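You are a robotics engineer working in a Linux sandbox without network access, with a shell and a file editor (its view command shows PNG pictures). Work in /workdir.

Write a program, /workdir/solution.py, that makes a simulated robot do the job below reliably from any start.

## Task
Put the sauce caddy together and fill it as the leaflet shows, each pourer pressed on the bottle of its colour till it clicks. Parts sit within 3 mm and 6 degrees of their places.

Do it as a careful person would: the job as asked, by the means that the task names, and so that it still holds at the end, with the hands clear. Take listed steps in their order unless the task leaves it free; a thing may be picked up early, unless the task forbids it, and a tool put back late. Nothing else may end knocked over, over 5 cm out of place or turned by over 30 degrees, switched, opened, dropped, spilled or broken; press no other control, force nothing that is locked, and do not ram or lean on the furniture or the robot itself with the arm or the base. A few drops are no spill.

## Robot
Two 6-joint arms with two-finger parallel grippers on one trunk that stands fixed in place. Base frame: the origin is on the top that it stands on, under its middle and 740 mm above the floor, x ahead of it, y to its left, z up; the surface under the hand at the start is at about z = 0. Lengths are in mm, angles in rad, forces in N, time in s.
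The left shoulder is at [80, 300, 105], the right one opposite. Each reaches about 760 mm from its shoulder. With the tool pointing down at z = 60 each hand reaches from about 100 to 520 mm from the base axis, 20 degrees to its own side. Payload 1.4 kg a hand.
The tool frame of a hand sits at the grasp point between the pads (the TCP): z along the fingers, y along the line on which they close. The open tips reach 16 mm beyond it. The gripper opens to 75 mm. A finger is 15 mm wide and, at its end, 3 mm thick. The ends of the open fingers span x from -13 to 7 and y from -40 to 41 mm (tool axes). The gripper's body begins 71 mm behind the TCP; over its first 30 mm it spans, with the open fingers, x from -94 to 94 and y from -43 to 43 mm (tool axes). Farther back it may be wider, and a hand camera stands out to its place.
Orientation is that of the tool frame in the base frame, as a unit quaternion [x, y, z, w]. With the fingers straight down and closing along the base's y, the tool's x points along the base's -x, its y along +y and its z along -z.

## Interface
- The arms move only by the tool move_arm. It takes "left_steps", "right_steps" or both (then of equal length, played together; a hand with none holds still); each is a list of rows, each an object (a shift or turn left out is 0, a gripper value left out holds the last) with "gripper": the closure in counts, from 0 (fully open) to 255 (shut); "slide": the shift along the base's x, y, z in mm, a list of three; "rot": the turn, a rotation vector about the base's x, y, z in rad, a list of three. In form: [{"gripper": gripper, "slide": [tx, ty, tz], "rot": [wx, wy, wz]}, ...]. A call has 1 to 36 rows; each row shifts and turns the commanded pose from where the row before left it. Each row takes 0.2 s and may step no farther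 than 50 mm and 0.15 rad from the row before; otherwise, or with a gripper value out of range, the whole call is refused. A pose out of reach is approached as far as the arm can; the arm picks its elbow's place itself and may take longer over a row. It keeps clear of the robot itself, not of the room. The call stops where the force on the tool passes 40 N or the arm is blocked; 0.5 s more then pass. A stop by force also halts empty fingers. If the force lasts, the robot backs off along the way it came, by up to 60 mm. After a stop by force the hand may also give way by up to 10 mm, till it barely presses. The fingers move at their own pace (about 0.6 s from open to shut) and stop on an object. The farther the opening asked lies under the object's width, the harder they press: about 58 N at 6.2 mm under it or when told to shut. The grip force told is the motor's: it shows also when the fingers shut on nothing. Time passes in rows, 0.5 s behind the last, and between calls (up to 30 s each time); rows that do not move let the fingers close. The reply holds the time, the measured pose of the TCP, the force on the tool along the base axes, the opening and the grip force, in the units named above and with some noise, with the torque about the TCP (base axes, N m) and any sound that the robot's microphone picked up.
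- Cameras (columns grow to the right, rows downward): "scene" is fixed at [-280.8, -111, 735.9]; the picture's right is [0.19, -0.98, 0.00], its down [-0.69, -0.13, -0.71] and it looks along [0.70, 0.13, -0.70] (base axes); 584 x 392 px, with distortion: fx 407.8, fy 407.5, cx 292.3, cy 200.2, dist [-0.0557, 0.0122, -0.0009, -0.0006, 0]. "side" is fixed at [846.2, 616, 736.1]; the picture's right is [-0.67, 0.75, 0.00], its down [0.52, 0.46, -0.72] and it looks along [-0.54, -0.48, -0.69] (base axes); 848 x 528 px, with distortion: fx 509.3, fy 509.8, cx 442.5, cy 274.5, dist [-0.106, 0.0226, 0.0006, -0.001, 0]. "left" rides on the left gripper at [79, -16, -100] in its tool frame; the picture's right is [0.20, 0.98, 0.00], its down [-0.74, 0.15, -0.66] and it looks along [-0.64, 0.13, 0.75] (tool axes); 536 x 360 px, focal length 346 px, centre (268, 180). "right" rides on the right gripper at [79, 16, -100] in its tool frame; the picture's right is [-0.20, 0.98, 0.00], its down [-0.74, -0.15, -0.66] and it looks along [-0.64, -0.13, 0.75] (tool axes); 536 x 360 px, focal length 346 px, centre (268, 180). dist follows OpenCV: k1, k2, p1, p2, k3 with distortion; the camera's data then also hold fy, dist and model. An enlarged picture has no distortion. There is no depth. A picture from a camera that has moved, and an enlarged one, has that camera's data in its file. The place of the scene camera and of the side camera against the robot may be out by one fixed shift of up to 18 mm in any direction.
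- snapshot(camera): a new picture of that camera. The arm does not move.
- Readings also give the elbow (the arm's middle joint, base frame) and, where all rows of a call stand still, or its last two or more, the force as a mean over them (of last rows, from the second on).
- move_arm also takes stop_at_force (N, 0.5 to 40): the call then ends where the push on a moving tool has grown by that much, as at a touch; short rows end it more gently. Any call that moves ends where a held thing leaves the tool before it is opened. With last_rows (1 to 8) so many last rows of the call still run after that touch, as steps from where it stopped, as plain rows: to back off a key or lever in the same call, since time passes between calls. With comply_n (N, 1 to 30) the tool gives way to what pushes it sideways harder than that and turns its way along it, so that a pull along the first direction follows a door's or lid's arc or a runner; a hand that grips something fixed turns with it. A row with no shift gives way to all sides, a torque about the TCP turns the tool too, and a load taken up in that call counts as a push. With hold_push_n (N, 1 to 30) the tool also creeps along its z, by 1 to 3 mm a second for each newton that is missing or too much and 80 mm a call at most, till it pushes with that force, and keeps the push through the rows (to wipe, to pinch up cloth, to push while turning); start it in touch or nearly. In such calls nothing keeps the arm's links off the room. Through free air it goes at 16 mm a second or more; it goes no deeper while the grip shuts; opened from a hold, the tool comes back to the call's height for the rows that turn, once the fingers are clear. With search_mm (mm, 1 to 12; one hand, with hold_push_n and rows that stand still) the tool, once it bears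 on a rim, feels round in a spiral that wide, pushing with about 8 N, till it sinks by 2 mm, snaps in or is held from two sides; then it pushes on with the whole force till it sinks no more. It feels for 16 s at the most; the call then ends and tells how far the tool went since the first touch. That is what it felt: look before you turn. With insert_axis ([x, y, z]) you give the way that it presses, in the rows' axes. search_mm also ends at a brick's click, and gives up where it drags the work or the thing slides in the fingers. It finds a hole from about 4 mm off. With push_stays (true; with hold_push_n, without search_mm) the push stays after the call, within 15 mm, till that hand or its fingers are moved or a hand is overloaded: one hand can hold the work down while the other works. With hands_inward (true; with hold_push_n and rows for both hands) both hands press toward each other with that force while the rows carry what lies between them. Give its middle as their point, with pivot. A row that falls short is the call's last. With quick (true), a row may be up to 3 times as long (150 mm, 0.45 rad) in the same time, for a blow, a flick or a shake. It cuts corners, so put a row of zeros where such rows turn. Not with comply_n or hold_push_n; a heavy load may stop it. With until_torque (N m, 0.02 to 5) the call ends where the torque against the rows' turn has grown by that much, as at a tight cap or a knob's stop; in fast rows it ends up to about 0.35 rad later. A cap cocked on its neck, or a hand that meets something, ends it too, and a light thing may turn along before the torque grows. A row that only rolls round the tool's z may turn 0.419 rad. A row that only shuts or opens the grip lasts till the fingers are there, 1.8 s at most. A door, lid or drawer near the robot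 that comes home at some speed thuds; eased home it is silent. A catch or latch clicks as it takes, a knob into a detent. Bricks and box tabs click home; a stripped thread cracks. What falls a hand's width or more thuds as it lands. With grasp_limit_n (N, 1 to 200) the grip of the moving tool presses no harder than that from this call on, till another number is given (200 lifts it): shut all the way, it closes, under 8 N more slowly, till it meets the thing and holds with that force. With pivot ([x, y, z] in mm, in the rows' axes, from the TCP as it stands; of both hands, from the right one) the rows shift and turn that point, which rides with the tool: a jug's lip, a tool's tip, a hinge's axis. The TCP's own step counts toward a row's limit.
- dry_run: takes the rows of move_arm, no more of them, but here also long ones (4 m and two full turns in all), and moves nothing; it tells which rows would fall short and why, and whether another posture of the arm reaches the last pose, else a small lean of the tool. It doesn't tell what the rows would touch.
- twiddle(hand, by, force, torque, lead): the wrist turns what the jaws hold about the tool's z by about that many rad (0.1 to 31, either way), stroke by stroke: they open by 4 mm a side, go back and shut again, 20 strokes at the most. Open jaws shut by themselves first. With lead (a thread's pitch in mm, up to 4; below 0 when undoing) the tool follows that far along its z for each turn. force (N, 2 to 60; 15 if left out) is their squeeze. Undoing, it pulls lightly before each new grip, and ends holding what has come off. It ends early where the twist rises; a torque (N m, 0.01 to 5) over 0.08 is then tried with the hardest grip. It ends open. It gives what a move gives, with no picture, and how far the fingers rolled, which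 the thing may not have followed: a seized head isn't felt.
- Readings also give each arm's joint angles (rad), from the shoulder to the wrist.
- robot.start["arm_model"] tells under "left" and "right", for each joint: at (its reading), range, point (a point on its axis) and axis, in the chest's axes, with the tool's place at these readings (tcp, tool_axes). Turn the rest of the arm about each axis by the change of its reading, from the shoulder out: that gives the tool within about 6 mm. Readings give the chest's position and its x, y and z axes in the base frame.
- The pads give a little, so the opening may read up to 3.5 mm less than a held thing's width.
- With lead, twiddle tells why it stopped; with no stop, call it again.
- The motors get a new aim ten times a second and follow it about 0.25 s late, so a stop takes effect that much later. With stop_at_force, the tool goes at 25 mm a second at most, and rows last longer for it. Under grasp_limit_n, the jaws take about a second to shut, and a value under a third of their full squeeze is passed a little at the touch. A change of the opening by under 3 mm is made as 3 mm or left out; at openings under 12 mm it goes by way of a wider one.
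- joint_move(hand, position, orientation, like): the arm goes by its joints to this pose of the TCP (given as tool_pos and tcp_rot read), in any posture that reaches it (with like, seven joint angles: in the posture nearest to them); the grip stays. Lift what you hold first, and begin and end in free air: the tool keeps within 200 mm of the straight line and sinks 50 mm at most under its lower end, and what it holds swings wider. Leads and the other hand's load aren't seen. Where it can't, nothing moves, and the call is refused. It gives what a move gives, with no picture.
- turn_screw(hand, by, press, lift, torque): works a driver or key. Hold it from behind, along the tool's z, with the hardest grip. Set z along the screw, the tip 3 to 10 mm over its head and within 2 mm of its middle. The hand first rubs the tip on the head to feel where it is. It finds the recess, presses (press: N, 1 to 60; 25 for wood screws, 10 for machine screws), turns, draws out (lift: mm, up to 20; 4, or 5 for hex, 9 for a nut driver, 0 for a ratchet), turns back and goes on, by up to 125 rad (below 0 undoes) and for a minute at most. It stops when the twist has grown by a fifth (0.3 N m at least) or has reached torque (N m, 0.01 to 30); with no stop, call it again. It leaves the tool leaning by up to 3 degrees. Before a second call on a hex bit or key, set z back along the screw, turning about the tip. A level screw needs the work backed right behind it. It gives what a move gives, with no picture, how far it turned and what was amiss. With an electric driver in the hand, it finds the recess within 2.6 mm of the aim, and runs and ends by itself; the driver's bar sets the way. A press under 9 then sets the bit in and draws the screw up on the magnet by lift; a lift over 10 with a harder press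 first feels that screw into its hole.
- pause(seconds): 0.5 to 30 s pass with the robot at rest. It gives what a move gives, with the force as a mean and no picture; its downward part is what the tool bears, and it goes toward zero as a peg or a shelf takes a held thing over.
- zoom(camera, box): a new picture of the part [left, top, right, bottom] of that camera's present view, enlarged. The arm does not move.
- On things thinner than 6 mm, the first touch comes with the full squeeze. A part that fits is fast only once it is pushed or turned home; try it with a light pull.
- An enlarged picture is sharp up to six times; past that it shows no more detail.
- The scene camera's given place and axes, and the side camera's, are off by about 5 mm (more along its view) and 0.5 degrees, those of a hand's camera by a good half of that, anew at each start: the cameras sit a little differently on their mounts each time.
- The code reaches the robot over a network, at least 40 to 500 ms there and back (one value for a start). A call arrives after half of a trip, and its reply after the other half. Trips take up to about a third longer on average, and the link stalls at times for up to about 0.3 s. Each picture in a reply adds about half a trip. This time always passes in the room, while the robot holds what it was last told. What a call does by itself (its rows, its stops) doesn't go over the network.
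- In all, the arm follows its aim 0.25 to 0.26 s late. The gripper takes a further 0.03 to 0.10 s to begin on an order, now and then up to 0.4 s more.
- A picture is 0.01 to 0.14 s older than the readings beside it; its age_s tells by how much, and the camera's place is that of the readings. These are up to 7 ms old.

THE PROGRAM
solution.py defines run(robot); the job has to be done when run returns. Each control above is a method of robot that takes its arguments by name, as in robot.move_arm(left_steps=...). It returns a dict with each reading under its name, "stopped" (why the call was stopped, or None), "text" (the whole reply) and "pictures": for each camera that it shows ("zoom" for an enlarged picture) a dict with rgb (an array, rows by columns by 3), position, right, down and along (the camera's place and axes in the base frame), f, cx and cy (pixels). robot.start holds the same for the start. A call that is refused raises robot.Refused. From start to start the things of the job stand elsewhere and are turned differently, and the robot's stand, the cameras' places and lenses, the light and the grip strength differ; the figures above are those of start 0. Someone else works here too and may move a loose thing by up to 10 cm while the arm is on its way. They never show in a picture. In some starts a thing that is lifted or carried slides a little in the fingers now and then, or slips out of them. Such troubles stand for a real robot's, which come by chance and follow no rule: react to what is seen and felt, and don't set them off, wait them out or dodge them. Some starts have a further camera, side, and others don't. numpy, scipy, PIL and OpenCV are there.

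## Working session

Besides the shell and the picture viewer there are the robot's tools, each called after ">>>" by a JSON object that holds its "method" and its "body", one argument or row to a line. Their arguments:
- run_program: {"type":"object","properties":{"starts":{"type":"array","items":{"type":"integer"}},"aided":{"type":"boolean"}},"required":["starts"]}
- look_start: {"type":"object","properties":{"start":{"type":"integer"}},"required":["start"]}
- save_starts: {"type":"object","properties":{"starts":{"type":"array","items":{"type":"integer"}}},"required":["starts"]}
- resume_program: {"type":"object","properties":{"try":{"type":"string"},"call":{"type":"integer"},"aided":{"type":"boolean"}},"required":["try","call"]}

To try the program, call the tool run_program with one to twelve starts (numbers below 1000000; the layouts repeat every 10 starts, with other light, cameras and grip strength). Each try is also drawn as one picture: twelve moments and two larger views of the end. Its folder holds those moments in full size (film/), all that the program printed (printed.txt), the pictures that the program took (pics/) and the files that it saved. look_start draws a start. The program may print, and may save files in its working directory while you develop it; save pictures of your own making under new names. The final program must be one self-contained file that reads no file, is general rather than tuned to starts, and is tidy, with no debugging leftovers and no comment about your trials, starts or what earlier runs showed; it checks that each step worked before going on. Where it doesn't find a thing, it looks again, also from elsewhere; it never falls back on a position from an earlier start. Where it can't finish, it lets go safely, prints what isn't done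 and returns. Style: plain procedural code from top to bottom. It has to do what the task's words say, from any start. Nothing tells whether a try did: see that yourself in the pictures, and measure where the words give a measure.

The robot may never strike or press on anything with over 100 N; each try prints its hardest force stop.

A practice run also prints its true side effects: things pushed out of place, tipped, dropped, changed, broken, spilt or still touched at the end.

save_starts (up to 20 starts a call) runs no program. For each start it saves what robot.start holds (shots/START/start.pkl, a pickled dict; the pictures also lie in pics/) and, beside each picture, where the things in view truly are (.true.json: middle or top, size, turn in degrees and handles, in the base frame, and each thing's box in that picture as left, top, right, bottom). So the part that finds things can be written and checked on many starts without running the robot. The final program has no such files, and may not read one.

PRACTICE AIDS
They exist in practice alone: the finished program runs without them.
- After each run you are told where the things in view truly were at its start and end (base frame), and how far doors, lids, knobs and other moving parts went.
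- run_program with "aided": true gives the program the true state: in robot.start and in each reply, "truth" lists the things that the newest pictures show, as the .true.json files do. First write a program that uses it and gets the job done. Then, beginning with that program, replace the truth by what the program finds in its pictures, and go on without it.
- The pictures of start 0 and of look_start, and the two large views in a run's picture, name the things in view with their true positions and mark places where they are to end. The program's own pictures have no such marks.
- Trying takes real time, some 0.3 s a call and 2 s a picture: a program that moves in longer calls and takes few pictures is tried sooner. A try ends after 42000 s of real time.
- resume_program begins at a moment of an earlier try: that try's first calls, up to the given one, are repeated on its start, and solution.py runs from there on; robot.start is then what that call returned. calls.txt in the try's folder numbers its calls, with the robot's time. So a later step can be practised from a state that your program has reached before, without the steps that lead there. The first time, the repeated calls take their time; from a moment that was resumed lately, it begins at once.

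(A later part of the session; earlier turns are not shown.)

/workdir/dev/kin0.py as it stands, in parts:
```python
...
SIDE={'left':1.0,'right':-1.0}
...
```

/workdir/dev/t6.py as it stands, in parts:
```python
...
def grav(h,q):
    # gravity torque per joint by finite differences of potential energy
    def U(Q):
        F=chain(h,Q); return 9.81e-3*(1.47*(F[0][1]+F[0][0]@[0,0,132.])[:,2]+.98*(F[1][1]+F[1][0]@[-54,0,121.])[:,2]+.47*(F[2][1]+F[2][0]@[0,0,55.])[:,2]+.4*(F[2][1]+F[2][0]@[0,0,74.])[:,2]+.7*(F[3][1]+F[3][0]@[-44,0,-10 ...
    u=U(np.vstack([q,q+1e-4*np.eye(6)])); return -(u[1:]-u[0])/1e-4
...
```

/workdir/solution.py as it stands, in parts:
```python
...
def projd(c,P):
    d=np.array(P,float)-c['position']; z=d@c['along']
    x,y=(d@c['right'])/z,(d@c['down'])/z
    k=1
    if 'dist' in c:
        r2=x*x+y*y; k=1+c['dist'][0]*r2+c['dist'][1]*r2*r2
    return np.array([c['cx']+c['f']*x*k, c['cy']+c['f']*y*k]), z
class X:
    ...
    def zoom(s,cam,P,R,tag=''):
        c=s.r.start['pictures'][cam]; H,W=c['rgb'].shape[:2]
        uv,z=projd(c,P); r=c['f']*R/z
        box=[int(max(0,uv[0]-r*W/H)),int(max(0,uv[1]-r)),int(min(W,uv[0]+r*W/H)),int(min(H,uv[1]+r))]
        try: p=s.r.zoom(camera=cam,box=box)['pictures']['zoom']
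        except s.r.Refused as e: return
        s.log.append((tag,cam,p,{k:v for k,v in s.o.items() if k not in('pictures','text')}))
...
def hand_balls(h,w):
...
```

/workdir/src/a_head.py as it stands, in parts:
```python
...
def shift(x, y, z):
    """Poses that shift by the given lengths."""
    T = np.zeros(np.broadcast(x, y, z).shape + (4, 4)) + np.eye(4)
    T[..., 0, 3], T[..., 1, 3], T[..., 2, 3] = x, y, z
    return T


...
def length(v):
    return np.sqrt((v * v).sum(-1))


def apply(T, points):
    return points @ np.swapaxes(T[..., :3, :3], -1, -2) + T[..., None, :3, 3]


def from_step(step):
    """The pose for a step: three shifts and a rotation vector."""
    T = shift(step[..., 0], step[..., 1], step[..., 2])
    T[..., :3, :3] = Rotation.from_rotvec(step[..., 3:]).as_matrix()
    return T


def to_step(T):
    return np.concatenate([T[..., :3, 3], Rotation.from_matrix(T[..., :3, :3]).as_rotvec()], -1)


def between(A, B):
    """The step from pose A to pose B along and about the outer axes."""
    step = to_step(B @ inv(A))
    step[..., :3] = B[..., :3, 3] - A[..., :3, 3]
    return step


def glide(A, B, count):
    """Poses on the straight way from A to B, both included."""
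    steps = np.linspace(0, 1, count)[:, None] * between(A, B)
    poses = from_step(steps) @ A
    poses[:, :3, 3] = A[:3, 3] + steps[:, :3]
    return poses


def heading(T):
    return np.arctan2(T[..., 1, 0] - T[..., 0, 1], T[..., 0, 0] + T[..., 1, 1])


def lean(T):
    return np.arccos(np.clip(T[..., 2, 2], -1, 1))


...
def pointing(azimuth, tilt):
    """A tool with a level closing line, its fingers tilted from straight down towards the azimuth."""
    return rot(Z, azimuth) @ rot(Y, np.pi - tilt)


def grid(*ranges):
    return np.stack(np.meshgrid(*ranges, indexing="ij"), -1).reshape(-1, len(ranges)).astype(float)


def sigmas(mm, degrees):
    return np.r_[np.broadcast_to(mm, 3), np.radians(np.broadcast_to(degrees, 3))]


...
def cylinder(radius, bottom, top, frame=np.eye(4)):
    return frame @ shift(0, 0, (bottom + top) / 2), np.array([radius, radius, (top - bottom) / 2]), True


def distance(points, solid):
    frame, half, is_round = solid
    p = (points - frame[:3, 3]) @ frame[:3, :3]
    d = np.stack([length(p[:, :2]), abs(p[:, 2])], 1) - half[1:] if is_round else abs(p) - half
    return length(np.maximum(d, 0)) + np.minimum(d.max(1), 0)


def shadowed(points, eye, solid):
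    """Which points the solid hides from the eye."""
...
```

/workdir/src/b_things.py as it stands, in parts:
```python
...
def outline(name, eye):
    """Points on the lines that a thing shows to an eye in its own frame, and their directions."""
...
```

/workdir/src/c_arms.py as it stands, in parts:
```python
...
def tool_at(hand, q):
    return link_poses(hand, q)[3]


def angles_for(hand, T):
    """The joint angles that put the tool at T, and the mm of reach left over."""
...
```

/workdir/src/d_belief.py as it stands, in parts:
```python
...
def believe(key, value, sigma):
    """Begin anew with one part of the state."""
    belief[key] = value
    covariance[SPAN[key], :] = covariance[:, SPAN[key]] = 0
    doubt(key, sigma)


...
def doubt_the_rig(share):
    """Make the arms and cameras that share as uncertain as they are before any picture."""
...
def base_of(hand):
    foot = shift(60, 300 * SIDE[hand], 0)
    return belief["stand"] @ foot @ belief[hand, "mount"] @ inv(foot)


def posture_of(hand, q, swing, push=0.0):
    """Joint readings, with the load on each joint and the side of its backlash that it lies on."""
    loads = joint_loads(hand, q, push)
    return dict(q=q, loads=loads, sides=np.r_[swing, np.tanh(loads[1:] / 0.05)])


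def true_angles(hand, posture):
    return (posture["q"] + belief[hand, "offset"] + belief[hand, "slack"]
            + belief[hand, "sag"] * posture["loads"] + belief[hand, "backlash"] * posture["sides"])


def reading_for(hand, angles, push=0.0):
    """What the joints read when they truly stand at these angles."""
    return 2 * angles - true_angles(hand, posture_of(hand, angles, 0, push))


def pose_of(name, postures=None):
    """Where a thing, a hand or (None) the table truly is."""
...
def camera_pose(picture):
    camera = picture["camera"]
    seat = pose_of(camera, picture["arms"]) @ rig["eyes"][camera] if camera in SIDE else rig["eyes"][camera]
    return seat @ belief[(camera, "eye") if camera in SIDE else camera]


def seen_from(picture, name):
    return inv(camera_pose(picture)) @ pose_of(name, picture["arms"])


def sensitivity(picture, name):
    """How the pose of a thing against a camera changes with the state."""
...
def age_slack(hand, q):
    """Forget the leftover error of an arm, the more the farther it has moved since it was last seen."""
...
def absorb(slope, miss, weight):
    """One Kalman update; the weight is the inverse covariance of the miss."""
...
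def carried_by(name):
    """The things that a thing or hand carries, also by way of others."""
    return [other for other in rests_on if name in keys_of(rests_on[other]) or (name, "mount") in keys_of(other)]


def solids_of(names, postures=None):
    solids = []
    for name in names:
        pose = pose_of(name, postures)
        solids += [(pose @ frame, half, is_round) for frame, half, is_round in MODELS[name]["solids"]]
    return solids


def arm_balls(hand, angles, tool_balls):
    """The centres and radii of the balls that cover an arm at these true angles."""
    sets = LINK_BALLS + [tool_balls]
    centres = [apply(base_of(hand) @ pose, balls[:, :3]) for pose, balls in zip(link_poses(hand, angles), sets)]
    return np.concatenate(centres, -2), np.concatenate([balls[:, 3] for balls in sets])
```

```bash
cd /workdir/src; cat > e_vision.py <<'EOF'
# ------------------------------------------------------------------ seeing

FIT_FLOOR = np.diag(sigmas(0.25, 0.1) ** 2)
COMPASS = np.array([(np.cos(a), np.sin(a)) for a in np.arange(12) * np.pi / 6])
TABLE = grid(np.arange(-160, 840, 8), np.arange(-470, 620, 8), [0])


def given_pose(shot):
    T = shift(*shot["position"])
    T[:3, :3] = Rotation.from_matrix(np.array([shot["right"], shot["down"], shot["along"]]).T).as_matrix()
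    return T


def tones(rgb):
    """Hue (two values) and brightness, as logarithms."""
    level = np.log(rgb.astype("f4") + 4)
    return np.stack([level[..., 0] - level[..., 1], level[..., 2] - level[..., 1], level.max(-1)], -1)


def planned_picture(camera, shot):
    return dict(camera=camera, f=shot["f"], centre=np.array([shot["cx"], shot["cy"]]) - 0.5,
                size=np.array(shot["rgb"].shape[1::-1]), arms={hand: dict(arms[hand]) for hand in SIDE})


def zoom_box(camera, point, radius):
    """The box that shows a ball about a point in a fixed camera, or None if it is out of view."""
    shot = rig["shots"][camera]
    size = np.array(shot["rgb"].shape[1::-1])
    p = apply(inv(rig["eyes"][camera] @ belief[camera]), point[None])[0]
    flat = p[:2] / p[2]
    square, bend = flat @ flat, shot.get("dist", (0, 0))
    middle = (shot["cx"], shot["cy"]) + shot["f"] * flat * (1 + bend[0] * square + bend[1] * square ** 2)
    if p[2] < 100 or square > 1.5 or (middle < 0).any() or (middle > size).any():
        return None
    half = size / 2 * np.clip(2 * shot["f"] * radius / p[2] / size[1], 1 / 6, 1)
    middle = np.clip(middle, half, size - half)
    return np.r_[middle - half, middle + half].astype(int).tolist()


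def take_picture(camera, point=None, radius=None):
    """A picture of a hand's camera, or of a fixed camera enlarged about a point."""
    if camera in SIDE:
        shot = rig["robot"].snapshot(camera=camera)["pictures"][camera]
        note_angles(camera, angles_for(camera, given_pose(shot) @ inv(rig["eyes"][camera]))[0])
    else:
        frame = zoom_box(camera, point, radius)
        if frame is None:
            return None
        shot = rig["robot"].zoom(camera=camera, box=frame)["pictures"]["zoom"]
    sample = tones(shot["rgb"][::6, ::6]).reshape(-1, 3) - np.r_[rig["casts"][camera], 0]
    grey = np.percentile(sample[length(sample[:, :2]) < max(0.15, length(sample[:, :2]).min() + 0.01), 2], 55)
    return dict(planned_picture(camera, shot), rgb=cv2.GaussianBlur(shot["rgb"], (0, 0), 0.9),
                grey=np.r_[rig["casts"][camera], grey])


def project(picture, points):
    return points[..., :2] / np.maximum(points[..., 2:], 1) * picture["f"] + picture["centre"]


def in_frame(picture, pixels, border=3):
    return ((pixels > border) & (pixels < picture["size"] - 1 - border)).all(-1)


def in_sight(picture, points, ignore=()):
    """Which points lie in a picture with neither the robot nor a known thing before them."""
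    camera = camera_pose(picture)
    eye, shown = camera[:3, 3], in_frame(picture, project(picture, apply(inv(camera), points)))
    if not shown.any():
        return shown
    rays = points[shown] - eye
    depth = length(rays)[:, None]
    clear = np.ones(len(rays), bool)
    for hand, posture in picture["arms"].items():
        centres, radii = arm_balls(hand, true_angles(hand, posture), hand_balls(hand, posture["opening"]))
        radii = radii + (1.5 if hand == picture["camera"] else 5)
        gaps = length(centres - eye)
        ahead = rays @ (centres - eye).T / depth
        hit = (gaps ** 2 - ahead ** 2 < radii ** 2) & (ahead > 0) & (ahead < depth) & (gaps > radii + 15)
        clear &= ~hit.any(1)
    for solid in STAND + solids_of([name for name in rests_on if name not in ignore], picture["arms"]):
        offset, size = solid[0][:3, 3] - eye, length(solid[1])
        near = clear & (offset @ offset - (rays @ offset / depth[:, 0]) ** 2 < size ** 2)
        if near.any():
            clear[near] = ~shadowed(eye + rays[near], eye, solid)
    shown[shown] = clear
    return shown


def tint(picture, pixels, colour):
    """How well the pixels have a colour, from 0 to 1."""
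    column, row = np.moveaxis(np.clip(pixels + 0.5, 0, picture["size"] - 1).astype(int), -1, 0)
    tone = tones(picture["rgb"][row, column]) - picture["grey"]
    if colour in HUES:
        hue = np.array(HUES[colour])
        strength = tone[..., :2] @ hue / (hue @ hue)
        stray = length(tone[..., :2] - strength[..., None] * hue) / (0.05 + 0.09 * length(hue))
        return np.exp(-0.5 * (stray ** 2 + (np.log(np.maximum(strength, 0.01)) / 0.3) ** 2))
    level = (tone[..., 2] - 0.1) / 0.35 if colour == "white" else (-tone[..., 2] - 0.25) / 0.45
    return np.clip(level, 0, 1) * np.exp(-0.5 * (length(tone[..., :2]) / 0.15) ** 2)


def likeness(name, picture, poses, shown=slice(None)):
    """How much of a thing's colour there is within its outline, less how much there is round it."""
    model = MODELS[name]
    pixels = project(picture, apply(poses, model["skin"]))
    middle = pixels.mean(1, keepdims=True)
    reach = (pixels - middle) @ COMPASS.T
    rim = np.take_along_axis(pixels, reach.argmax(1)[..., None], 1)
    halo = rim + COMPASS * (2 + 0.3 * reach.max(1).min(1))[:, None, None]
    shares = []
    for spots in ((middle + 0.85 * (pixels - middle))[:, shown], halo):
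        counted = in_frame(picture, spots)
        shares.append((tint(picture, spots, model["colour"]) * counted).sum(1) / (counted.sum(1) + 1))
    return shares[0] - 0.7 * shares[1]


def roughly_aligned(name, picture, pose, spread):
    """The pose, among those that are likely, at which a thing best covers its colour."""
    shown = in_sight(picture, apply(pose_of(name, picture["arms"]), MODELS[name]["skin"]), [name])
    root, best = np.linalg.cholesky(spread), np.zeros(6)
    for scale in (1.3, 0.5, 0.2):
        tries = best + scale * chance.normal(size=(400, 6))
        scores = likeness(name, picture, pose @ from_step(tries @ root.T), shown) - 0.004 * (tries ** 2).sum(1)
        best = tries[np.argsort(-scores)[:6]].mean(0)
    return pose @ from_step(root @ best)


def edges_across(image, pixels, normals, reach):
    """The edges that lie within reach pixels across an outline: their offsets and their weights."""
    steps = np.arange(-reach - 2, reach + 3)
    strip = 0
    for aside in (-1.5, 0, 1.5):
        spots = pixels[:, None] + normals[:, None] * steps[:, None] + aside * normals[:, None, ::-1] * (1, -1)
        strip = strip + cv2.remap(image, spots.astype("f4"), None, cv2.INTER_LINEAR, borderMode=cv2.BORDER_REPLICATE) / 3
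    change = strip[:, 2:] - strip[:, :-2]
    grey = change.mean(-1)
    size = np.sqrt(grey ** 2 + 2 * length(change - grey[..., None]) ** 2)
    before, here, after = size[:, :-2], size[:, 1:-1], size[:, 2:]
    offsets = steps[2:-2] + np.clip(0.5 * (before - after) / np.minimum(before - 2 * here + after, -1e-6), -0.5, 0.5)
    contrast = here * ((here >= before) & (here > after)) / (strip[:, 2:-2].mean(-1) + 20)
    return offsets, contrast ** 2 / (contrast ** 2 + 0.06 ** 2)


def visible_outline(name, picture):
    """The part of a thing's outline that a picture should show, or None if that is too little."""
    pose = pose_of(name, picture["arms"])
    points, directions = outline(name, inv(seen_from(picture, name))[:3, 3])
    shown = in_sight(picture, apply(pose, points))
    return (points[shown], directions[shown]) if shown.sum() >= max(20, 0.15 * len(points)) else None


def fit_outline(name, picture, points, directions, spread):
    """Fit a thing's outline to the edges of a picture.

    Gives its pose against the camera, the inverse covariance of that,
    and the share of the outline that lies on edges.
    """
    def geometry(T):
        inside = apply(T, points)
        pixels = project(picture, inside)
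        tangents = project(picture, apply(T, points + 0.1 * directions)) - pixels
        normals = tangents[:, ::-1] * (1, -1) / (length(tangents)[:, None] + 1e-9)
        pull = np.c_[normals, -(normals * inside[:, :2]).sum(1) / inside[:, 2]] * picture["f"] / inside[:, 2:] @ T[:3, :3]
        return pixels, normals, np.c_[pull, np.cross(points, pull)], np.median(inside[:, 2]) / picture["f"]

    pose = expected = seen_from(picture, name)
    _, _, slopes, pixel_mm = geometry(pose)
    blur = np.sqrt(((slopes @ spread) * slopes).sum(1).mean())
    if blur > max(4, 2.5 / pixel_mm):
        pose, blur = roughly_aligned(name, picture, pose, spread), min(blur, max(3, 3 / pixel_mm))
    image, prior, finest = picture["rgb"].astype("f4"), np.linalg.inv(2 * spread), np.hypot(0.8, 0.3 / pixel_mm)
    for width in np.r_[np.geomspace(max(1.5 * blur, 2 * finest), finest, 5), finest]:
        pixels, normals, slopes, _ = geometry(pose)
        offsets, strengths = edges_across(image, pixels, normals, int(2.5 * width + 2))
        strengths *= in_frame(picture, pixels)[:, None]
        step, drift = np.zeros(6), to_step(inv(expected) @ pose)
        for _ in range(3):
            claims = strengths * np.exp(-0.5 * ((offsets - (slopes @ step)[:, None]) / width) ** 2)
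            support = claims.sum(1) / (claims.sum(1) + 0.15)
            targets = (claims * offsets).sum(1) / (claims.sum(1) + 1e-9)
            weighted = slopes.T * support * min(0.5, 60 / len(points)) / width ** 2
            step = np.linalg.solve(weighted @ slopes + prior, weighted @ targets - prior @ drift)
        pose = pose @ from_step(step)
    information = weighted @ slopes
    unpulled = np.linalg.solve(information + 1e-3 * prior, prior @ to_step(inv(expected) @ pose))
    return expected @ from_step(to_step(inv(expected) @ pose) + unpulled), information, support.mean()


def observe(name, picture, learn=True):
    """Look for a thing where it is believed to be: True if it is there, None if the picture can't tell."""
    lines = picture and visible_outline(name, picture)
    if not lines:
        return None
    if picture["camera"] in SIDE:
        age_slack(picture["camera"], picture["arms"][picture["camera"]]["q"])
    slope = sensitivity(picture, name)
    spread = slope @ covariance @ slope.T + FIT_FLOOR
    pose, information, support = fit_outline(name, picture, *lines, spread)
    miss = to_step(inv(seen_from(picture, name)) @ pose)
    weight = information @ np.linalg.inv(np.eye(6) + spread @ information)
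    found = support > 0.5 and miss @ weight @ miss < 30
    if found and learn:
        absorb(slope, miss, weight)
    return bool(found)


def middle_of(name):
    return apply(pose_of(name), MODELS[name]["skin"]).mean(0)


def close_ups(names):
    """Pictures of these things by each fixed camera that has a view of the first."""
    points = np.vstack([apply(pose_of(name), MODELS[name]["skin"]) for name in names])
    middle = (points.min(0) + points.max(0)) / 2
    cameras = [c for c in rig["fixed"] if visible_outline(names[0], planned_picture(c, rig["shots"][c]))]
    pictures = [take_picture(camera, middle, length(points - middle).max()) for camera in cameras]
    return [picture for picture in pictures if picture]


def candidates(name, pictures):
    """The places on the table where the pictures show most of a thing's colour and shape, best first."""
    model = MODELS[name]
    parts = {name: np.eye(4)}
    if name == "holder":
        parts.update({board: pose for board, pose in IN_HOLDER.items() if rests_on.get(board, name) == name})
    spots = TABLE + model["skin"].mean(0) * (0, 0, 1)
    cameras = [inv(camera_pose(picture)) for picture in pictures]
    hits = 0
    for picture, camera in zip(pictures, cameras):
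        pixels = project(picture, apply(camera, spots))
        hits = hits + tint(picture, pixels, model["colour"]) * in_frame(picture, pixels)
    small = "profile" in model
    size = length(model["skin"][:, :2]).max()
    pool = np.flatnonzero(hits > 0.3)
    pool = chance.permutation(pool)[:4000 if small else 700]
    if not len(pool):
        return []
    sights = np.array([in_sight(picture, spots[pool], [name] + carried_by(name)) for picture in pictures])

    def score(places, index):
        total, poses = np.zeros(len(places)), shift(places[:, 0], places[:, 1], 0) @ rot(Z, places[:, 2])
        for picture, camera, shown in zip(pictures, cameras, sights[:, index]):
            if shown.any():
                total[shown] += sum(likeness(part, picture, camera @ poses[shown] @ pose) for part, pose in parts.items())
        return total / len(parts) / (sights[:, index].sum(0) + 0.5)

    index, turn = grid(np.arange(len(pool)), [0] if small else np.arange(8) * np.pi / 4).T
    index = index.astype(int)
    places = np.c_[spots[pool[index], :2], turn]
    scores, found = score(places, index), []
    for _ in range(4):
        k = scores.argmax()
        best = places[k]
        for scale in (0.3, 0.12, 0.05):
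            tries = best + scale * chance.normal(size=(100, 3)) * (size, size, 0 if small else 1.2)
            marks = score(tries, np.full(len(tries), index[k]))
            best = tries[marks.argmax()]
        found.append((marks.max(), shift(best[0], best[1], 0) @ rot(Z, best[2])))
        scores[(length(places[:, :2] - places[k, :2]) < size) & (abs(places[:, 2] - places[k, 2]) < 0.1)] = -1
    return [pose for mark, pose in sorted(found, key=lambda entry: -entry[0]) if mark > 0.12]


def on_table(mm, degrees=0.0):
    return sigmas((mm, mm, 0.1), (0.05, 0.05, degrees))


def search(name, pictures):
    """Find a thing anywhere on the table; it counts as found once its outline fits."""
    for pose in candidates(name, pictures):
        put(name, None, pose, on_table(6, 0 if "profile" in MODELS[name] else 5))
        if name == "leaflet":
            return True
        for board, place in IN_HOLDER.items():
            if name == "holder" and board not in rests_on:
                put(board, name, place, sigmas((2, 0.5, 0.2), (1, 0.1, 0.4)))
        views = close_ups([name] + carried_by(name)) + [p for p in pictures if p["camera"] in SIDE]
        verdicts = [observe(name, picture, learn=False) for picture in views]
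        if verdicts.count(True) > verdicts.count(False):
            for picture, verdict in zip(views, verdicts):
                if verdict:
                    observe(name, picture)
            return True
    return False


def label_side(pictures):
    """Above 0 if the pictures show the caddy's red label on its -y side, below 0 if on the other."""
    vote = 0.0
    for picture in pictures:
        for s in (-1, 1):
            spots = apply(pose_of("caddy"), grid(np.linspace(-50, 50, 21), [65 * s], (16, 19, 27, 30)))
            pixels = project(picture, apply(inv(camera_pose(picture)), spots[in_sight(picture, spots)]))
            facing = inv(seen_from(picture, "caddy"))[:3, 3] - (0, 64 * s, 23)
            if len(pixels) > 20 and s * facing[1] > 0.15 * length(facing):
                vote -= s * np.mean(tint(picture, pixels, "red") - 0.5 * tint(picture, pixels, "bamboo"))
    return vote


EOF
cat > f_motion.py <<'EOF'
# ------------------------------------------------------------------ moving

def note_angles(hand, q):
    arm = arms[hand]
    swung = q[0] - arm["q"][0]
    arm.update(posture_of(hand, q, np.sign(swung) if abs(swung) > 0.01 else arm["sides"][0], arm["push"]))


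def note(reply):
    """Take in the readings of a reply."""
    rig["reply"] = reply
    for hand in SIDE:
        read = tool_at(hand, np.delete(reply[hand + "_joint angles"], 2))
        read[:3, 3] = reply[hand + "_tool_pos"]
        force = np.array(reply.get(hand + "_mean force", reply[hand + "_force"]))
        arms[hand].update(read=read, opening=reply[hand + "_width"], force=force, push=force[2] * (force[2] > 5))
        note_angles(hand, angles_for(hand, read)[0])


def send(hand, poses, **options):
    """Command the tool through poses, as it reads them. False if it was stopped on the way."""
    arm = arms[hand]
    for first in range(0, len(poses), 36):
        part = np.array(poses[first:first + 36])
        steps = between(np.concatenate([[arm["aim"]], part[:-1]]), part)
        rows = [{"slide": step[:3].tolist(), "rot": step[3:].tolist()} for step in steps]
        reply = rig["robot"].move_arm(**{hand + "_steps": rows}, **options)
        note(reply)
        if reply["stopped"] or any("out of reach" in key for key in reply):
            arm.update(aim=arm["read"], trim=np.zeros(6))
            return False
        arm["aim"] = part[-1]
    return True


def set_opening(hand, opening, **options):
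    counts = int(np.clip(round(255 * (1 - opening / 75)), 0, 255))
    note(rig["robot"].move_arm(**{hand + "_steps": [{"gripper": counts}]}, **options))


def slide_to(hand, T, pace=10.0, **options):
    """Move the tool straight to where it truly is at T, by pace mm a row."""
    arm = arms[hand]
    goal = tool_at(hand, reading_for(hand, angles_for(hand, inv(base_of(hand)) @ T)[0], arm["push"]))
    goal = shift(*goal[:3, 3]) @ from_step(arm["trim"]) @ shift(*-goal[:3, 3]) @ goal
    step = between(arm["aim"], goal)
    count = int(max(length(step[:3]), 200 * length(step[3:])) / pace) + 1
    return send(hand, glide(arm["aim"], goal, count + 1)[1:], **options)


def settle(hand, T, tolerance, points=None, tries=5):
    """Trim the command until the given points of the tool frame are within tolerance of where T puts them."""
    points = np.zeros((1, 3)) if points is None else points
    for attempt in range(tries + 1):
        off = length((apply(pose_of(hand), points) - apply(T, points)) * (1, 1, 0.6)).max()
        if off < tolerance or attempt == tries:
            return off
        arms[hand]["trim"] = np.clip(arms[hand]["trim"] + 0.6 * between(pose_of(hand), T), -sigmas(6, 2), sigmas(6, 2))
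        slide_to(hand, T)


def obstacles(hand, ignore=()):
    """Every solid that an arm has to keep clear of."""
    other = OTHER[hand]
    bulk = np.array([[-44, 0, -95, 66], [-22, 0, -35, 62], [80, 0, -108, 40]], float)
    centres, radii = arm_balls(other, true_angles(other, arms[other]), bulk)
    solids = [cylinder(r, -r, r, shift(*centre)) for centre, r in zip(centres, radii)]
    names = [name for name in rests_on if name not in ignore and name not in carried_by(hand)]
    return solids + STAND + rig["unknown"] + solids_of(names)


def tool_cover(hand):
    """The balls that cover a hand and what it carries."""
    back = inv(pose_of(hand))
    loads = [apply(back @ pose_of(name), MODELS[name]["skin"]) for name in carried_by(hand)]
    return np.vstack([hand_balls(hand, arms[hand]["opening"])] + [np.c_[load, np.ones(len(load))] for load in loads])


def room(hand, angles, tool_balls, solids, enough=45.0):
    """For each posture, the least gap between the arm and the table, the solids or itself."""
    centres, radii = arm_balls(hand, angles, tool_balls)
    upper, links = len(LINK_BALLS[0]), sum(map(len, LINK_BALLS))
    own = length(centres[:, :upper, None] - centres[:, None, links::3]) - radii[:upper, None] - radii[links::3]
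    points, sizes = centres[:, upper - 2:].reshape(-1, 3), np.tile(radii[upper - 2:], len(angles))
    gaps = np.minimum(points[:, 2] - sizes, enough)
    low, high = points.min(0), points.max(0)
    for solid in solids:
        middle, extent = solid[0][:3, 3], abs(solid[0][:3, :3]) @ solid[1] + enough
        if (middle - extent < high + 46).all() and (middle + extent > low - 46).all():
            near = np.flatnonzero(points[:, 2] - sizes < middle[2] + extent[2])
            near = near[(abs(points[near, :2] - middle[:2]) < extent[:2] + sizes[near, None]).all(1)]
            gaps[near] = np.minimum(gaps[near], distance(points[near], solid) - sizes[near])
    return np.minimum(gaps.reshape(len(angles), -1).min(1), own.min((1, 2)))


def freedom(hand, angles):
    """How many degrees the nearest joint is from its end."""
    read = angles - belief[hand, "offset"]
    return np.degrees(np.minimum(read - LOWEST, HIGHEST - read).min(-1))


def solve(hand, T):
    """The true angles for a tool pose, and the margin that is left in degrees or mm of reach."""
    angles, reach = angles_for(hand, inv(base_of(hand)) @ T)
    return angles, np.minimum(freedom(hand, angles), reach)


def landmarks(hand, angles):
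    """Coordinates in which the distance between two postures is about the way that the hand goes."""
    return np.concatenate([tool_at(hand, angles)[..., :3, 3], angles * (150, 100, 100, 100, 100, 80)], -1)


def waypoints(hand, start, goal, width):
    """Random postures round the way between two, mostly above it."""
    ends = tool_at(hand, np.array([start, goal]))
    share = np.clip(chance.uniform(-0.3, 1.3, 500), 0, 1)[:, None]
    poses = tool_at(hand, start + share * (goal - start))
    scale = chance.uniform(0.1, 1, (500, 1)) * width
    places = poses[:, :3, 3] + scale * (chance.normal(size=(500, 3)) * (70, 70, 50) + (0, 0, 80))
    outwards = np.cross(places - (60, 300 * SIDE[hand], 0), (0, 0, 1))
    turns = scale * (chance.normal(size=(500, 3)) * (0.1, 0.1, 0.6) + 0.25 * outwards / length(outwards)[:, None])
    poses = from_step(np.c_[np.zeros((500, 3)), turns]) @ poses
    poses[:, :3, 3] = places
    exits = [shift(0, 0, up) @ ends @ shift(0, 0, -back) for up, back in grid((0, 20, 50, 90), (0, 30, 70))[1:]]
    angles, reach = angles_for(hand, np.concatenate(exits + [poses]))
    return angles[np.minimum(freedom(hand, angles), reach) > 3]


def plan_path(hand, goal, gap):
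    """Corners of a way to a posture that keeps a gap to everything and a load upright, or None."""
    start, cover, solids = true_angles(hand, arms[hand]), tool_cover(hand), obstacles(hand)
    ends = np.array([start, goal])
    end_gaps, end_marks = room(hand, ends, cover, solids), landmarks(hand, ends)
    grips = [belief[name] for name in rests_on if rests_on[name] == hand]
    most_lean = [max(0.4, lean(tool_at(hand, ends) @ grip).max() + 0.1) for grip in grips]

    def allowed(angles):
        away = cdist(landmarks(hand, angles), end_marks)
        good = room(hand, angles, cover, solids) >= np.minimum(gap, (end_gaps - 0.5 + 0.12 * away).min(1))
        for grip, most in zip(grips, most_lean):
            good &= lean(tool_at(hand, angles) @ grip) < most
        return good

    def passable(a, b):
        count = int(length(landmarks(hand, a) - landmarks(hand, b)) / 10) + 3
        way = np.linspace(a, b, count)
        return allowed(way[1::4]).all() and allowed(way).all()

    if passable(start, goal):
        return [start, goal]
    for width in (1.0, 1.5, 2.0):
        nodes = waypoints(hand, start, goal, width)[:220]
        nodes = np.vstack([ends, nodes[allowed(nodes)]])
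        marks = landmarks(hand, nodes)
        cost, cleared = cdist(marks, marks) ** 1.15 + 120, set()
        for _ in range(300):
            total, before = dijkstra(cost, indices=1, return_predecessors=True)
            if np.isinf(total[0]):
                break
            route = [0]
            while route[-1] != 1:
                route.append(before[route[-1]])
            for a, b in zip(route, route[1:]):
                if (a, b) not in cleared and not passable(nodes[a], nodes[b]):
                    cost[a, b] = cost[b, a] = np.inf
                    break
                cleared.add((a, b))
            else:
                return list(nodes[route])
    return None


def travel(hand, goal):
    """Take an arm to a posture by a free way. False if there is none or the arm was stopped."""
    arm = arms[hand]
    corners = plan_path(hand, goal, 16) or plan_path(hand, goal, 8)
    if corners is None:
        return False
    corners = [angles_for(hand, arm["aim"])[0]] + [reading_for(hand, corner) for corner in corners[1:]]
    pace, poses = (28 if carried_by(hand) else 42), []
    for a, b in zip(corners, corners[1:]):
        steps = between(*np.stack([tool_at(hand, np.linspace(a, b, 21))[k:k + 20] for k in (0, 1)]))
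        cruise = 20 * max(length(steps[:, :3]).max(), 340 * length(steps[:, 3:]).max()) / pace
        rows = np.arange(int(cruise) + 3)
        speeds = np.minimum(1, np.minimum((rows + 1) / 2, (len(rows) - rows) / 2.5 - 0.1))
        poses += list(tool_at(hand, a + (np.cumsum(speeds) / speeds.sum())[:, None] * (b - a)))
    arm["trim"] = np.zeros(6)
    return send(hand, poses)


def park(hand):
    if length(true_angles(hand, arms[hand]) - PARKED[hand]) > 0.15 and not travel(hand, PARKED[hand]):
        raise RuntimeError(f"the {hand} arm found no way back")


def view_of(hand, points, near, far, gap, earlier=()):
    """Move a hand to where its camera best sees the points, unlike in earlier views, and take a picture."""
    park(OTHER[hand])
    count = 600
    targets = points[chance.integers(len(points), size=count)]
    offset = targets - (60, 300 * SIDE[hand], 0)
    azimuth = np.arctan2(offset[:, 1], offset[:, 0]) + chance.uniform(-1.1, 1.1, count)
    cameras = pointing(azimuth, chance.uniform(-0.2, 0.6, count)) @ rot(X, chance.normal(0, 0.15, count)) @ rig["eyes"][hand]
    rays = np.c_[chance.uniform(-0.3, 0.3, count), chance.uniform(-0.35, 0, count), np.ones(count)]
    rays *= chance.uniform(near, far, (count, 1)) / length(rays)[:, None]
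    cameras[:, :3, 3] = targets - (cameras[:, :3, :3] @ rays[..., None])[..., 0]
    angles, margin = solve(hand, cameras @ inv(rig["eyes"][hand]))
    angles = angles[margin > 6][:100]
    if len(angles):
        angles = angles[room(hand, angles, tool_cover(hand), obstacles(hand)) > gap][:30]
    scores = []
    for option in angles:
        picture = planned_picture(hand, rig["shots"][hand])
        picture["arms"][hand].update(posture_of(hand, reading_for(hand, option), 0))
        novelty = min([length(option - view["arms"][hand]["q"]) for view in earlier if view["camera"] == hand] + [1])
        scores.append(in_sight(picture, points).mean() * (0.3 + novelty) / (1 + 0.08 * length(option - arms[hand]["q"])))
    for k in np.argsort(scores)[::-1][:3]:
        if scores[k] > 0 and travel(hand, angles[k]):
            return take_picture(hand)
    return None


EOF
cat > g_survey.py <<'EOF'
# ------------------------------------------------------------------ finding everything

SMALL = BOTTLES + POTS + POURERS
TILES = grid((40, 330, 620), (-170, 240), [30])


def begin(robot):
    for record in (rig, arms, belief, rests_on):
        record.clear()
    shots = robot.start["pictures"]
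    rig.update(robot=robot, shots=shots, fixed=[camera for camera in ("scene", "side") if camera in shots],
               eyes={camera: given_pose(shot) for camera, shot in shots.items()},
               casts={camera: np.median(tones(shot["rgb"])[..., :2], (0, 1)) for camera, shot in shots.items()},
               unknown=[box((-300, -600, 0), (900, 700, 100))])
    for hand in SIDE:
        q = np.delete(robot.start[hand + "_joint angles"], 2)
        arms[hand] = dict(posture_of(hand, q, 0), push=0.0, trim=np.zeros(6), **{"seen at": q})
    note(robot.start)
    for hand in SIDE:
        arms[hand]["aim"] = arms[hand]["read"]
        rig["eyes"][hand] = inv(arms[hand]["read"]) @ rig["eyes"][hand]
    doubt_the_rig(1.0)


def overviews():
    pictures = [take_picture(camera, np.array([350.0, 0, 0]), 3000) for camera in rig["fixed"]]
    return [picture for picture in pictures if picture]


def tiles():
    pictures = [take_picture(camera, middle, 190) for camera in rig["fixed"] for middle in TILES]
    return [picture for picture in pictures if picture]


def forget(name):
    for gone in carried_by(name) + [name]:
        rests_on.pop(gone, None)


def further_view(hand, pictures):
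    """A hand's picture of the part of the table that the pictures show least of."""
    spots = TABLE[::23] + (0, 0, 20)
    reach = length(spots[:, :2] - (60, 300 * SIDE[hand]))
    spots = spots[(reach < 620) & (abs(spots[:, 1] - 50) < 370) & (spots[:, 0] > -100)]
    spots = spots[np.min([distance(spots, solid) for solid in STAND + solids_of(rests_on)], 0) > 20]
    looks = sum(in_sight(picture, spots) * (1.0 if picture["camera"] in SIDE else 0.4) for picture in pictures)
    return view_of(hand, spots[looks <= np.percentile(looks, 25)], 280, 480, 25, pictures)


def find_all(names, pictures, views):
    """Search for the things; while one is missing, look from somewhere else. Gives those not found."""
    missing = list(names)
    for attempt in range(views + 1):
        for name in list(missing):
            if search(name, pictures):
                missing.remove(name)
            else:
                forget(name)
        if not missing or attempt == views:
            return missing
        for hand in SIDE:
            pictures += filter(None, [further_view(hand, pictures)])


def calibrate(pictures):
    """Learn the errors of both arms from views of the caddy; gives those views."""
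    views = []
    for hand in SIDE:
        for count in range(9):
            rim = apply(pose_of("caddy"), MODELS["caddy"]["edges"][0][::4])
            picture = view_of(hand, rim, *((330, 480) if count < 2 else (220, 430)), 35 if count < 2 else 20, views)
            if picture:
                views.append(picture)
                observe("caddy", picture)
    doubt_the_rig(0.4)
    for name in ("caddy", "holder"):
        believe(name, belief[name], on_table(4, 0.5))
    for picture in views + pictures:
        for name in ["caddy", "holder"] + BOARDS:
            observe(name, picture)
    return views


def survey():
    """Find every thing and calibrate the arms and cameras on them."""
    search("leaflet", overviews())
    for hand in SIDE:
        park(hand)
    pictures = overviews()
    missing = find_all(["leaflet", "caddy", "holder"], pictures, 3)
    if missing:
        raise RuntimeError("not found: " + ", ".join(missing))
    pictures = close_ups(["caddy"]) + close_ups(["holder"] + BOARDS)
    pictures += calibrate(pictures)
    if label_side(pictures) < 0:
        put("caddy", None, pose_of("caddy") @ rot(Z, np.pi), on_table(1, 0.3))
    park("right")
    pictures += tiles()
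    for hand in ("right", "right", "left", "left"):
        pictures += filter(None, [further_view(hand, pictures)])
    missing = find_all(SMALL, pictures, 4)
    if missing:
        raise RuntimeError("not found: " + ", ".join(missing))
    rig["unknown"] = []


EOF
cat > z_run.py <<'EOF'
def run(robot):
    begin(robot)
    survey()
EOF
cat > dbg.py <<'EOF'


# ---- DEBUG HOOKS
import pickle, time, traceback, sys, os
cv2.setNumThreads(1)
np.set_printoptions(precision=1, suppress=True, linewidth=200)
_log = open('dbg.txt', 'w', buffering=1); _pics = []; _truth = {}
_T = {'red bottle': 'soy bottle', 'blue bottle': 'vinegar bottle', 'yellow bottle': 'oil bottle', 'holder': 'divider holder', 'first divider': 'divider', 'second divider': 'divider'}
def say(*a): print('%4.0f' % rig.get('reply', {}).get('time', 0), *a, file=_log)
def true_pose(name):
    c = [t for t in _truth.get('now', []) if t['name'] == _T.get(name, name)]
    if not c: return None
    P = pose_of(name); mid = apply(P, np.array([[0, 0, {'leaflet': 133, 'holder': 8.5}.get(name, np.array(c[0]['size'])[2] / 2 if c[0]['tilt'] == 0 else MODELS[name]['skin'][:, 2].max() / 2)]]))[0]
    t = min(c, key=lambda t: length(np.array(t['centre']) - mid)); return t, mid - t['centre'], (np.degrees(heading(P)) - t['yaw'] + 180) % 360 - 180
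def report(names=None):
    for n in names or rests_on:
        r = true_pose(n)
        if r: say('   truth', n, 'err', r[1], '' if 'profile' in MODELS[n] else 'yaw %.1f' % r[2], 'tilt', r[0]['tilt'])
_take = take_picture
def take_picture(camera, point=None, radius=None):
    p = _take(camera, point, radius)
    if p:
        p['id'] = len(_pics); _pics.append(0)
        pickle.dump(dict(p, rgb=cv2.imencode('.jpg', p['rgb'][:, :, ::-1], [1, 97, cv2.IMWRITE_JPEG_SAMPLING_FACTOR, 0x111111])[1], state=(belief, covariance.astype('f4'), rests_on) if SAVE_STATE else None), open('p%03d.pkl' % p['id'], 'wb'))
    return p
SAVE_STATE = True
_fit = fit_outline; _last = {}
def fit_outline(name, picture, points, directions, spread):
    r = _fit(name, picture, points, directions, spread); e = seen_from(picture, name)
    miss = to_step(inv(e) @ r[0]); W = r[1] @ np.linalg.inv(np.eye(6) + spread @ r[1]); step = spread @ W @ miss
    _last.update(s=r[2], d=miss @ W @ miss, n=len(points), step=step * [1, 1, 1, 57.3, 57.3, 57.3], sig=np.sqrt(np.diag(spread))[:3], px=project(picture, apply(e @ from_step(step), points)), px0=project(picture, apply(e, points)))
    return r
_obs = observe; _marks = open('marks.pkl', 'wb')
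def observe(name, picture, learn=True):
    r = _obs(name, picture, learn)
    if r is not None:
        say('  obs' if learn else '  try', picture['id'], picture['camera'], name, 'OK' if r else 'NO', 'sup %.2f d2 %.0f n %d' % (_last['s'], _last['d'], _last['n']), 'step', _last['step'], 'sig', _last['sig'])
        pickle.dump((picture['id'], name, r, _last['px'].astype('f4'), _last['px0'].astype('f2')), _marks); _marks.flush()
    return r
_note = note
def note(reply):
    _note(reply)
    if 'truth' in reply: _truth['now'] = reply['truth']
    if reply.get('stopped'): say('STOPPED', reply['stopped'])
    for k in reply:
        if 'sound' in k or 'reach' in k or 'heard' in k: say('KEY', k, reply[k])
def _wrap(n):
    f = globals()[n]
    def g(*a, **k):
        t = time.process_time(); say('>', n, *[x for x in a if isinstance(x, str)]); r = f(*a, **k)
        say('<', n, r if isinstance(r, (bool, float, str, np.floating)) or r is None else '', 'cpu %.1f' % (time.process_time() - t))
        if n in ('search', 'grasp', 'place', 'lower', 'press_on', 'drag') : report([x for x in a if isinstance(x, str) and x in rests_on])
        return r
    globals()[n] = g
for _n in 'search calibrate survey travel park view_of grasp place transfer drag arrange put_aside press_on refind choose_caddy_pose choose_holder_pose recover'.split():
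    if _n in globals(): _wrap(_n)
_run = run
def run(robot):
    _truth['now'] = robot.start.get('truth', [])
    pickle.dump({k: v for k, v in robot.start.items()}, open('start.pkl', 'wb'))
    try: _run(robot)
    except Exception: say(traceback.format_exc()); print(traceback.format_exc()[-400:])
    report(); say('cpu %.0f' % time.process_time())
    for h in SIDE: say(h, *['%s %s' % (e, np.degrees(belief[h, e]).round(2).tolist()) for e in JOINT_ERRORS], 'eye', to_step(belief[h, 'eye']) * [1, 1, 1, 57, 57, 57])
    for k in ('stand', 'scene', 'side'): say(k, to_step(belief[k]) * [1, 1, 1, 57, 57, 57])
    pickle.dump((belief, covariance, rests_on, rig['eyes']), open('end.pkl', 'wb'))
EOF
cat > /workdir/build.sh <<'EOF'
#!/bin/bash
# build.sh [dbg] [extra file]
cd /workdir/src
if [ "$1" = dbg ]; then cat [a-z]_*.py $2 dbg.py > ../solution.py; else cat [a-z]_*.py > ../solution.py; fi
cat [a-z]_*.py > ../dev/lib.py
python3 -m py_compile ../solution.py
EOF
chmod +x /workdir/build.sh; /workdir/build.sh dbg; cd ../dev; cat > t10.py <<'EOF'
from lib import *
import pickle,time,types
import kin0
for s in (0,7):
    st=pickle.load(open(f'../shots/{s}/start.pkl','rb')); begin(types.SimpleNamespace(start=st))
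    for h in SIDE: print(arms[h]['q']-np.delete(st[h+'_joint angles'],2), arms[h]['loads'])
from t6 import grav
print(grav('right',arms['right']['q']))
Tr,out=pickle.load(open(f'../runs/005_start7/z.pkl','rb'))
print(max(abs(p['along']-st['pictures'][c]['along']).max() for c,n,p in out), st['pictures']['left']['along'].tolist(), st['pictures']['left']['position'].tolist())
import lib
for h in SIDE:
    t=time.time(); p=lib.plan_path(h,lib.PARKED[h],16); print(p,time.time()-t)
EOF
python3 t10.py
```

```text
[ 1.22119119e-03 -1.47092402e-04 -1.20289689e-04  2.65188873e-04
  7.25082561e-07  1.22119295e-03] [ 0.00000000e+00  8.66449663e+00  5.08330508e+00 -4.80933982e-04
  8.27540576e-04 -2.48298751e-06]
[-2.48997641e-04  2.47472878e-04 -1.10915420e-03  8.62626529e-04
  5.99540678e-07 -2.48998713e-04] [ 0.00000000e+00  5.74219161e+00  5.12856444e+00 -5.01979681e-03
  1.74050028e-03 -5.21552011e-06]
[ 3.79679773e-04  4.15886733e-04  5.06281698e-04 -9.23609710e-04
  6.04971717e-07  3.79682026e-04] [ 0.00000000e+00  8.66817535e+00  5.08264400e+00  1.02931611e-03
  1.74136819e-03 -5.25416830e-06]
[-1.52190482e-03  2.44626671e-03 -2.13273706e-03 -3.07755952e-04
  5.19004138e-06 -1.52190692e-03] [ 0.00000000e+00  5.70851442e+00  5.12712061e+00 -6.51220670e-03
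  1.99712691e-03 -4.21721889e-06]
[-0.    5.71  5.13 -0.01  0.   -0.  ]
0.0 [0.6429, 0.1338, -0.7542] [319.6, 281.1, 232.0]
[array([0.  , 0.44, 1.27, 1.44, 1.57, 0.01]), array([-0.4 , -0.5 ,  1.3 ,  1.  ,  1.57,  0.  ])] 0.005295515060424805
[array([0.2 , 0.07, 1.73, 1.34, 1.57, 0.2 ]), array([ 0.15, -0.5 ,  1.2 ,  1.1 ,  1.57,  0.  ])] 0.003780364990234375
```

```bash
cd /workdir/dev; cat > t11.py <<'EOF'
from lib import *
import pickle
np.set_printoptions(precision=2,suppress=True,linewidth=170)
Tr,log=pickle.load(open('../runs/008_start7/log.pkl','rb'))
E=[];C=[]
for tag,cam,p,o in log:
    if cam!='left': continue
    T=tool_at(cam,np.delete(o[cam+'_joint angles'],2)); R=shift(*o[cam+'_tool_pos']); R[:3,:3]=Rotation.from_quat(o[cam+'_tcp_rot']).as_matrix()
    E.append(between(T,R)); T[:3,3]=R[:3,3]; C.append(to_step(inv(T)@given_pose(p)))
k=[1,1,1,57,57,57]; print(np.mean(E,0)*k,np.std(E,0)*k,np.std(C,0)*k, np.median(abs(C-np.median(C,0)),0)*k)
EOF
python3 t11.py; cat > show.py <<'EOF'
# show.py run ids... : pictures with the fitted outlines
import sys,pickle,cv2,numpy as np,glob
d=glob.glob('/workdir/runs/'+sys.argv[1])[0]; M=[]
f=open(d+'/marks.pkl','rb')
try:
    while True: M.append(pickle.load(f))
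except Exception: pass
ims=[]; a=sys.argv[2:]; W=int(a.pop(0)[1:]) if a[0][0]=='w' else 536; bare=a[0]=='bare' and a.pop(0)
for i in map(int,a):
    p=pickle.load(open(d+'/p%03d.pkl'%i,'rb')); im=cv2.imdecode(p['rgb'],1); im=np.clip(255*(im/255.)**.75,0,255).astype('u1'); k=W/im.shape[1]
    im=cv2.resize(im,None,fx=k,fy=k,interpolation=cv2.INTER_AREA if k<1 else cv2.INTER_CUBIC)
    for n,m in ({m[1]:m for m in M if m[0]==i} if not bare else {}).items():
        for u,v in ((m[3]+.5)*k).astype(int):
            if 0<=u<im.shape[1] and 0<=v<im.shape[0]: im[v,u]=(0,255,0) if m[2] else (255,0,255)
    cv2.putText(im,'%d %s'%(i,p['camera']),(3,14),0,.5,(0,255,255)); c=np.zeros((int(W*.675),W,3),'u1'); c[:im.shape[0]]=im[:len(c),:W]; ims.append(c)
n=max(1,min(len(ims),1620//W))
while len(ims)%n: ims.append(ims[0]*0)
cv2.imwrite('/workdir/m.png',np.vstack([np.hstack(ims[i:i+n]) for i in range(0,len(ims),n)]))
EOF
```

```text
[ 0.11 -0.1   0.01 -0.01 -0.02  0.  ] [0.27 0.24 0.25 0.07 0.07 0.07] [0.32 0.55 0.25 0.09 0.09 0.06] [0.27 0.52 0.18 0.09 0.06 0.04]
```

>>> {"method": "run_program", "body": {
  "starts": [25,28],
  "aided": true
}}

```text
start 25: the program ran to its end; ended at 140 s after 101 calls; force stops 0; side effects: none; picture: runs/011_start25/film.png
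truly, at the start (base frame, mm): caddy middle [428.0, 27.0, 23.0], turned -177.0 degrees; divider middle [640.0, 167.0, 25.0], turned -158.0 degrees; divider middle [662.0, 112.0, 25.0], turned -158.0 degrees; handle board middle [685.0, 56.0, 80.0], turned -158.0 degrees; soy bottle middle [289.0, -153.0, 52.0], turned -91.0 degrees; vinegar bottle middle [190.0, -256.0, 52.0], turned 95.0 degrees; oil bottle middle [201.0, -113.0, 52.0], turned 130.0 degrees; chilli pot middle [235.0, 41.0, 39.0], turned -162.0 degrees; pepper shaker middle [88.0, 87.0, 39.0], turned -136.0 degrees; toothpick pot middle [283.0, -57.0, 35.0], turned -60.0 degrees; red pourer middle [316.0, 301.0, 15.0], turned 126.0 degrees; blue pourer middle [410.0, 210.0, 15.0], turned -11.0 degrees; yellow pourer middle [204.0, -50.0, 15.0], turned 98.0 degrees; leaflet middle [567.0, -286.0, 133.0], turned -172.0 degrees; divider holder middle [662.0, 112.0, 9.0], turned -158.0 degrees
truly, at the end (base frame, mm): caddy middle [428.0, 27.0, 23.0], turned -177.0 degrees; divider middle [640.0, 167.0, 25.0], turned -158.0 degrees; divider middle [662.0, 112.0, 25.0], turned -158.0 degrees; handle board middle [685.0, 56.0, 80.0], turned -158.0 degrees; soy bottle middle [289.0, -153.0, 52.0], turned -91.0 degrees; vinegar bottle middle [190.0, -256.0, 52.0], turned 95.0 degrees; oil bottle middle [201.0, -113.0, 52.0], turned 130.0 degrees; chilli pot middle [235.0, 41.0, 39.0], turned -162.0 degrees; pepper shaker middle [88.0, 87.0, 39.0], turned -136.0 degrees; toothpick pot middle [283.0, -57.0, 35.0], turned -60.0 degrees; red pourer middle [316.0, 301.0, 15.0], turned 126.0 degrees; blue pourer middle [410.0, 210.0, 15.0], turned -11.0 degrees; yellow pourer middle [204.0, -50.0, 15.0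], turned 98.0 degrees
n run
    survey()
    ~~~~~~^^
  File "solution.py", line 1196, in g
    t = time.process_time(); say('>', n, *[x for x in a if isinstance(x, str)]); r = f(*a, **k)
                                                                                     ~^^^^^^^^^
  File "solution.py", line 1140, in survey
    raise RuntimeError("not found: " + ", ".join(missing))
RuntimeError: not found: red bottle

start 28: the program ran to its end; ended at 0 s after 2 calls; force stops 0; side effects: none; picture: runs/011_start28/film.png
truly, at the start (base frame, mm): caddy middle [293.0, 331.0, 23.0], turned -14.0 degrees; divider middle [566.0, 444.0, 25.0], turned -139.0 degrees; divider middle [605.0, 399.0, 25.0], turned -139.0 degrees; handle board middle [645.0, 354.0, 80.0], turned -139.0 degrees; soy bottle middle [185.0, -228.0, 52.0], turned 48.0 degrees; vinegar bottle middle [400.0, -38.0, 52.0], turned -152.0 degrees; oil bottle middle [390.0, 84.0, 52.0], turned -141.0 degrees; chilli pot middle [241.0, 0.0, 39.0], turned 52.0 degrees; pepper shaker middle [446.0, 29.0, 39.0], turned 134.0 degrees; toothpick pot middle [470.0, 131.0, 35.0], turned -105.0 degrees; red pourer middle [170.0, 98.0, 15.0], turned -116.0 degrees; blue pourer middle [345.0, -130.0, 15.0], turned 115.0 degrees; yellow pourer middle [268.0, 137.0, 15.0], turned 103.0 degrees; divider holder middle [605.0, 399.0, 9.0], turned -139.0 degrees; leaflet middle [584.0, -125.0, 133.0], turned -136.0 degrees
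truly, at the end (base frame, mm): caddy middle [293.0, 331.0, 23.0], turned -14.0 degrees; divider middle [566.0, 444.0, 25.0], turned -139.0 degrees; divider middle [605.0, 399.0, 25.0], turned -139.0 degrees; handle board middle [645.0, 354.0, 80.0], turned -139.0 degrees; soy bottle middle [185.0, -228.0, 52.0], turned 48.0 degrees; vinegar bottle middle [400.0, -38.0, 52.0], turned -152.0 degrees; oil bottle middle [390.0, 84.0, 52.0], turned -141.0 degrees; chilli pot middle [241.0, 0.0, 39.0], turned 52.0 degrees; pepper shaker middle [446.0, 29.0, 39.0], turned 134.0 degrees; toothpick pot middle [470.0, 131.0, 35.0], turned -105.0 degrees; red pourer middle [170.0, 98.0, 15.0], turned -116.0 degrees; blue pourer middle [345.0, -130.0, 15.0], turned 115.0 degrees; yellow pourer middle [268.0, 137.0, 15.0], turned 103.0 degrees; divider holder middle [605.0, 399.0, 9.0], turned -139.0 degrees; leaflet middle [584.0, -125.0, 133.0], turned -136.0 degrees
rk(hand)
    ~~~~^^^^^^
  File "solution.py", line 1196, in g
    t = time.process_time(); say('>', n, *[x for x in a if isinstance(x, str)]); r = f(*a, **k)
                                                                                     ~^^^^^^^^^
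  File "solution.py", line 1008, in park
    raise RuntimeError(f"the {hand} arm found no way back")
RuntimeError: the left arm found no way back
```

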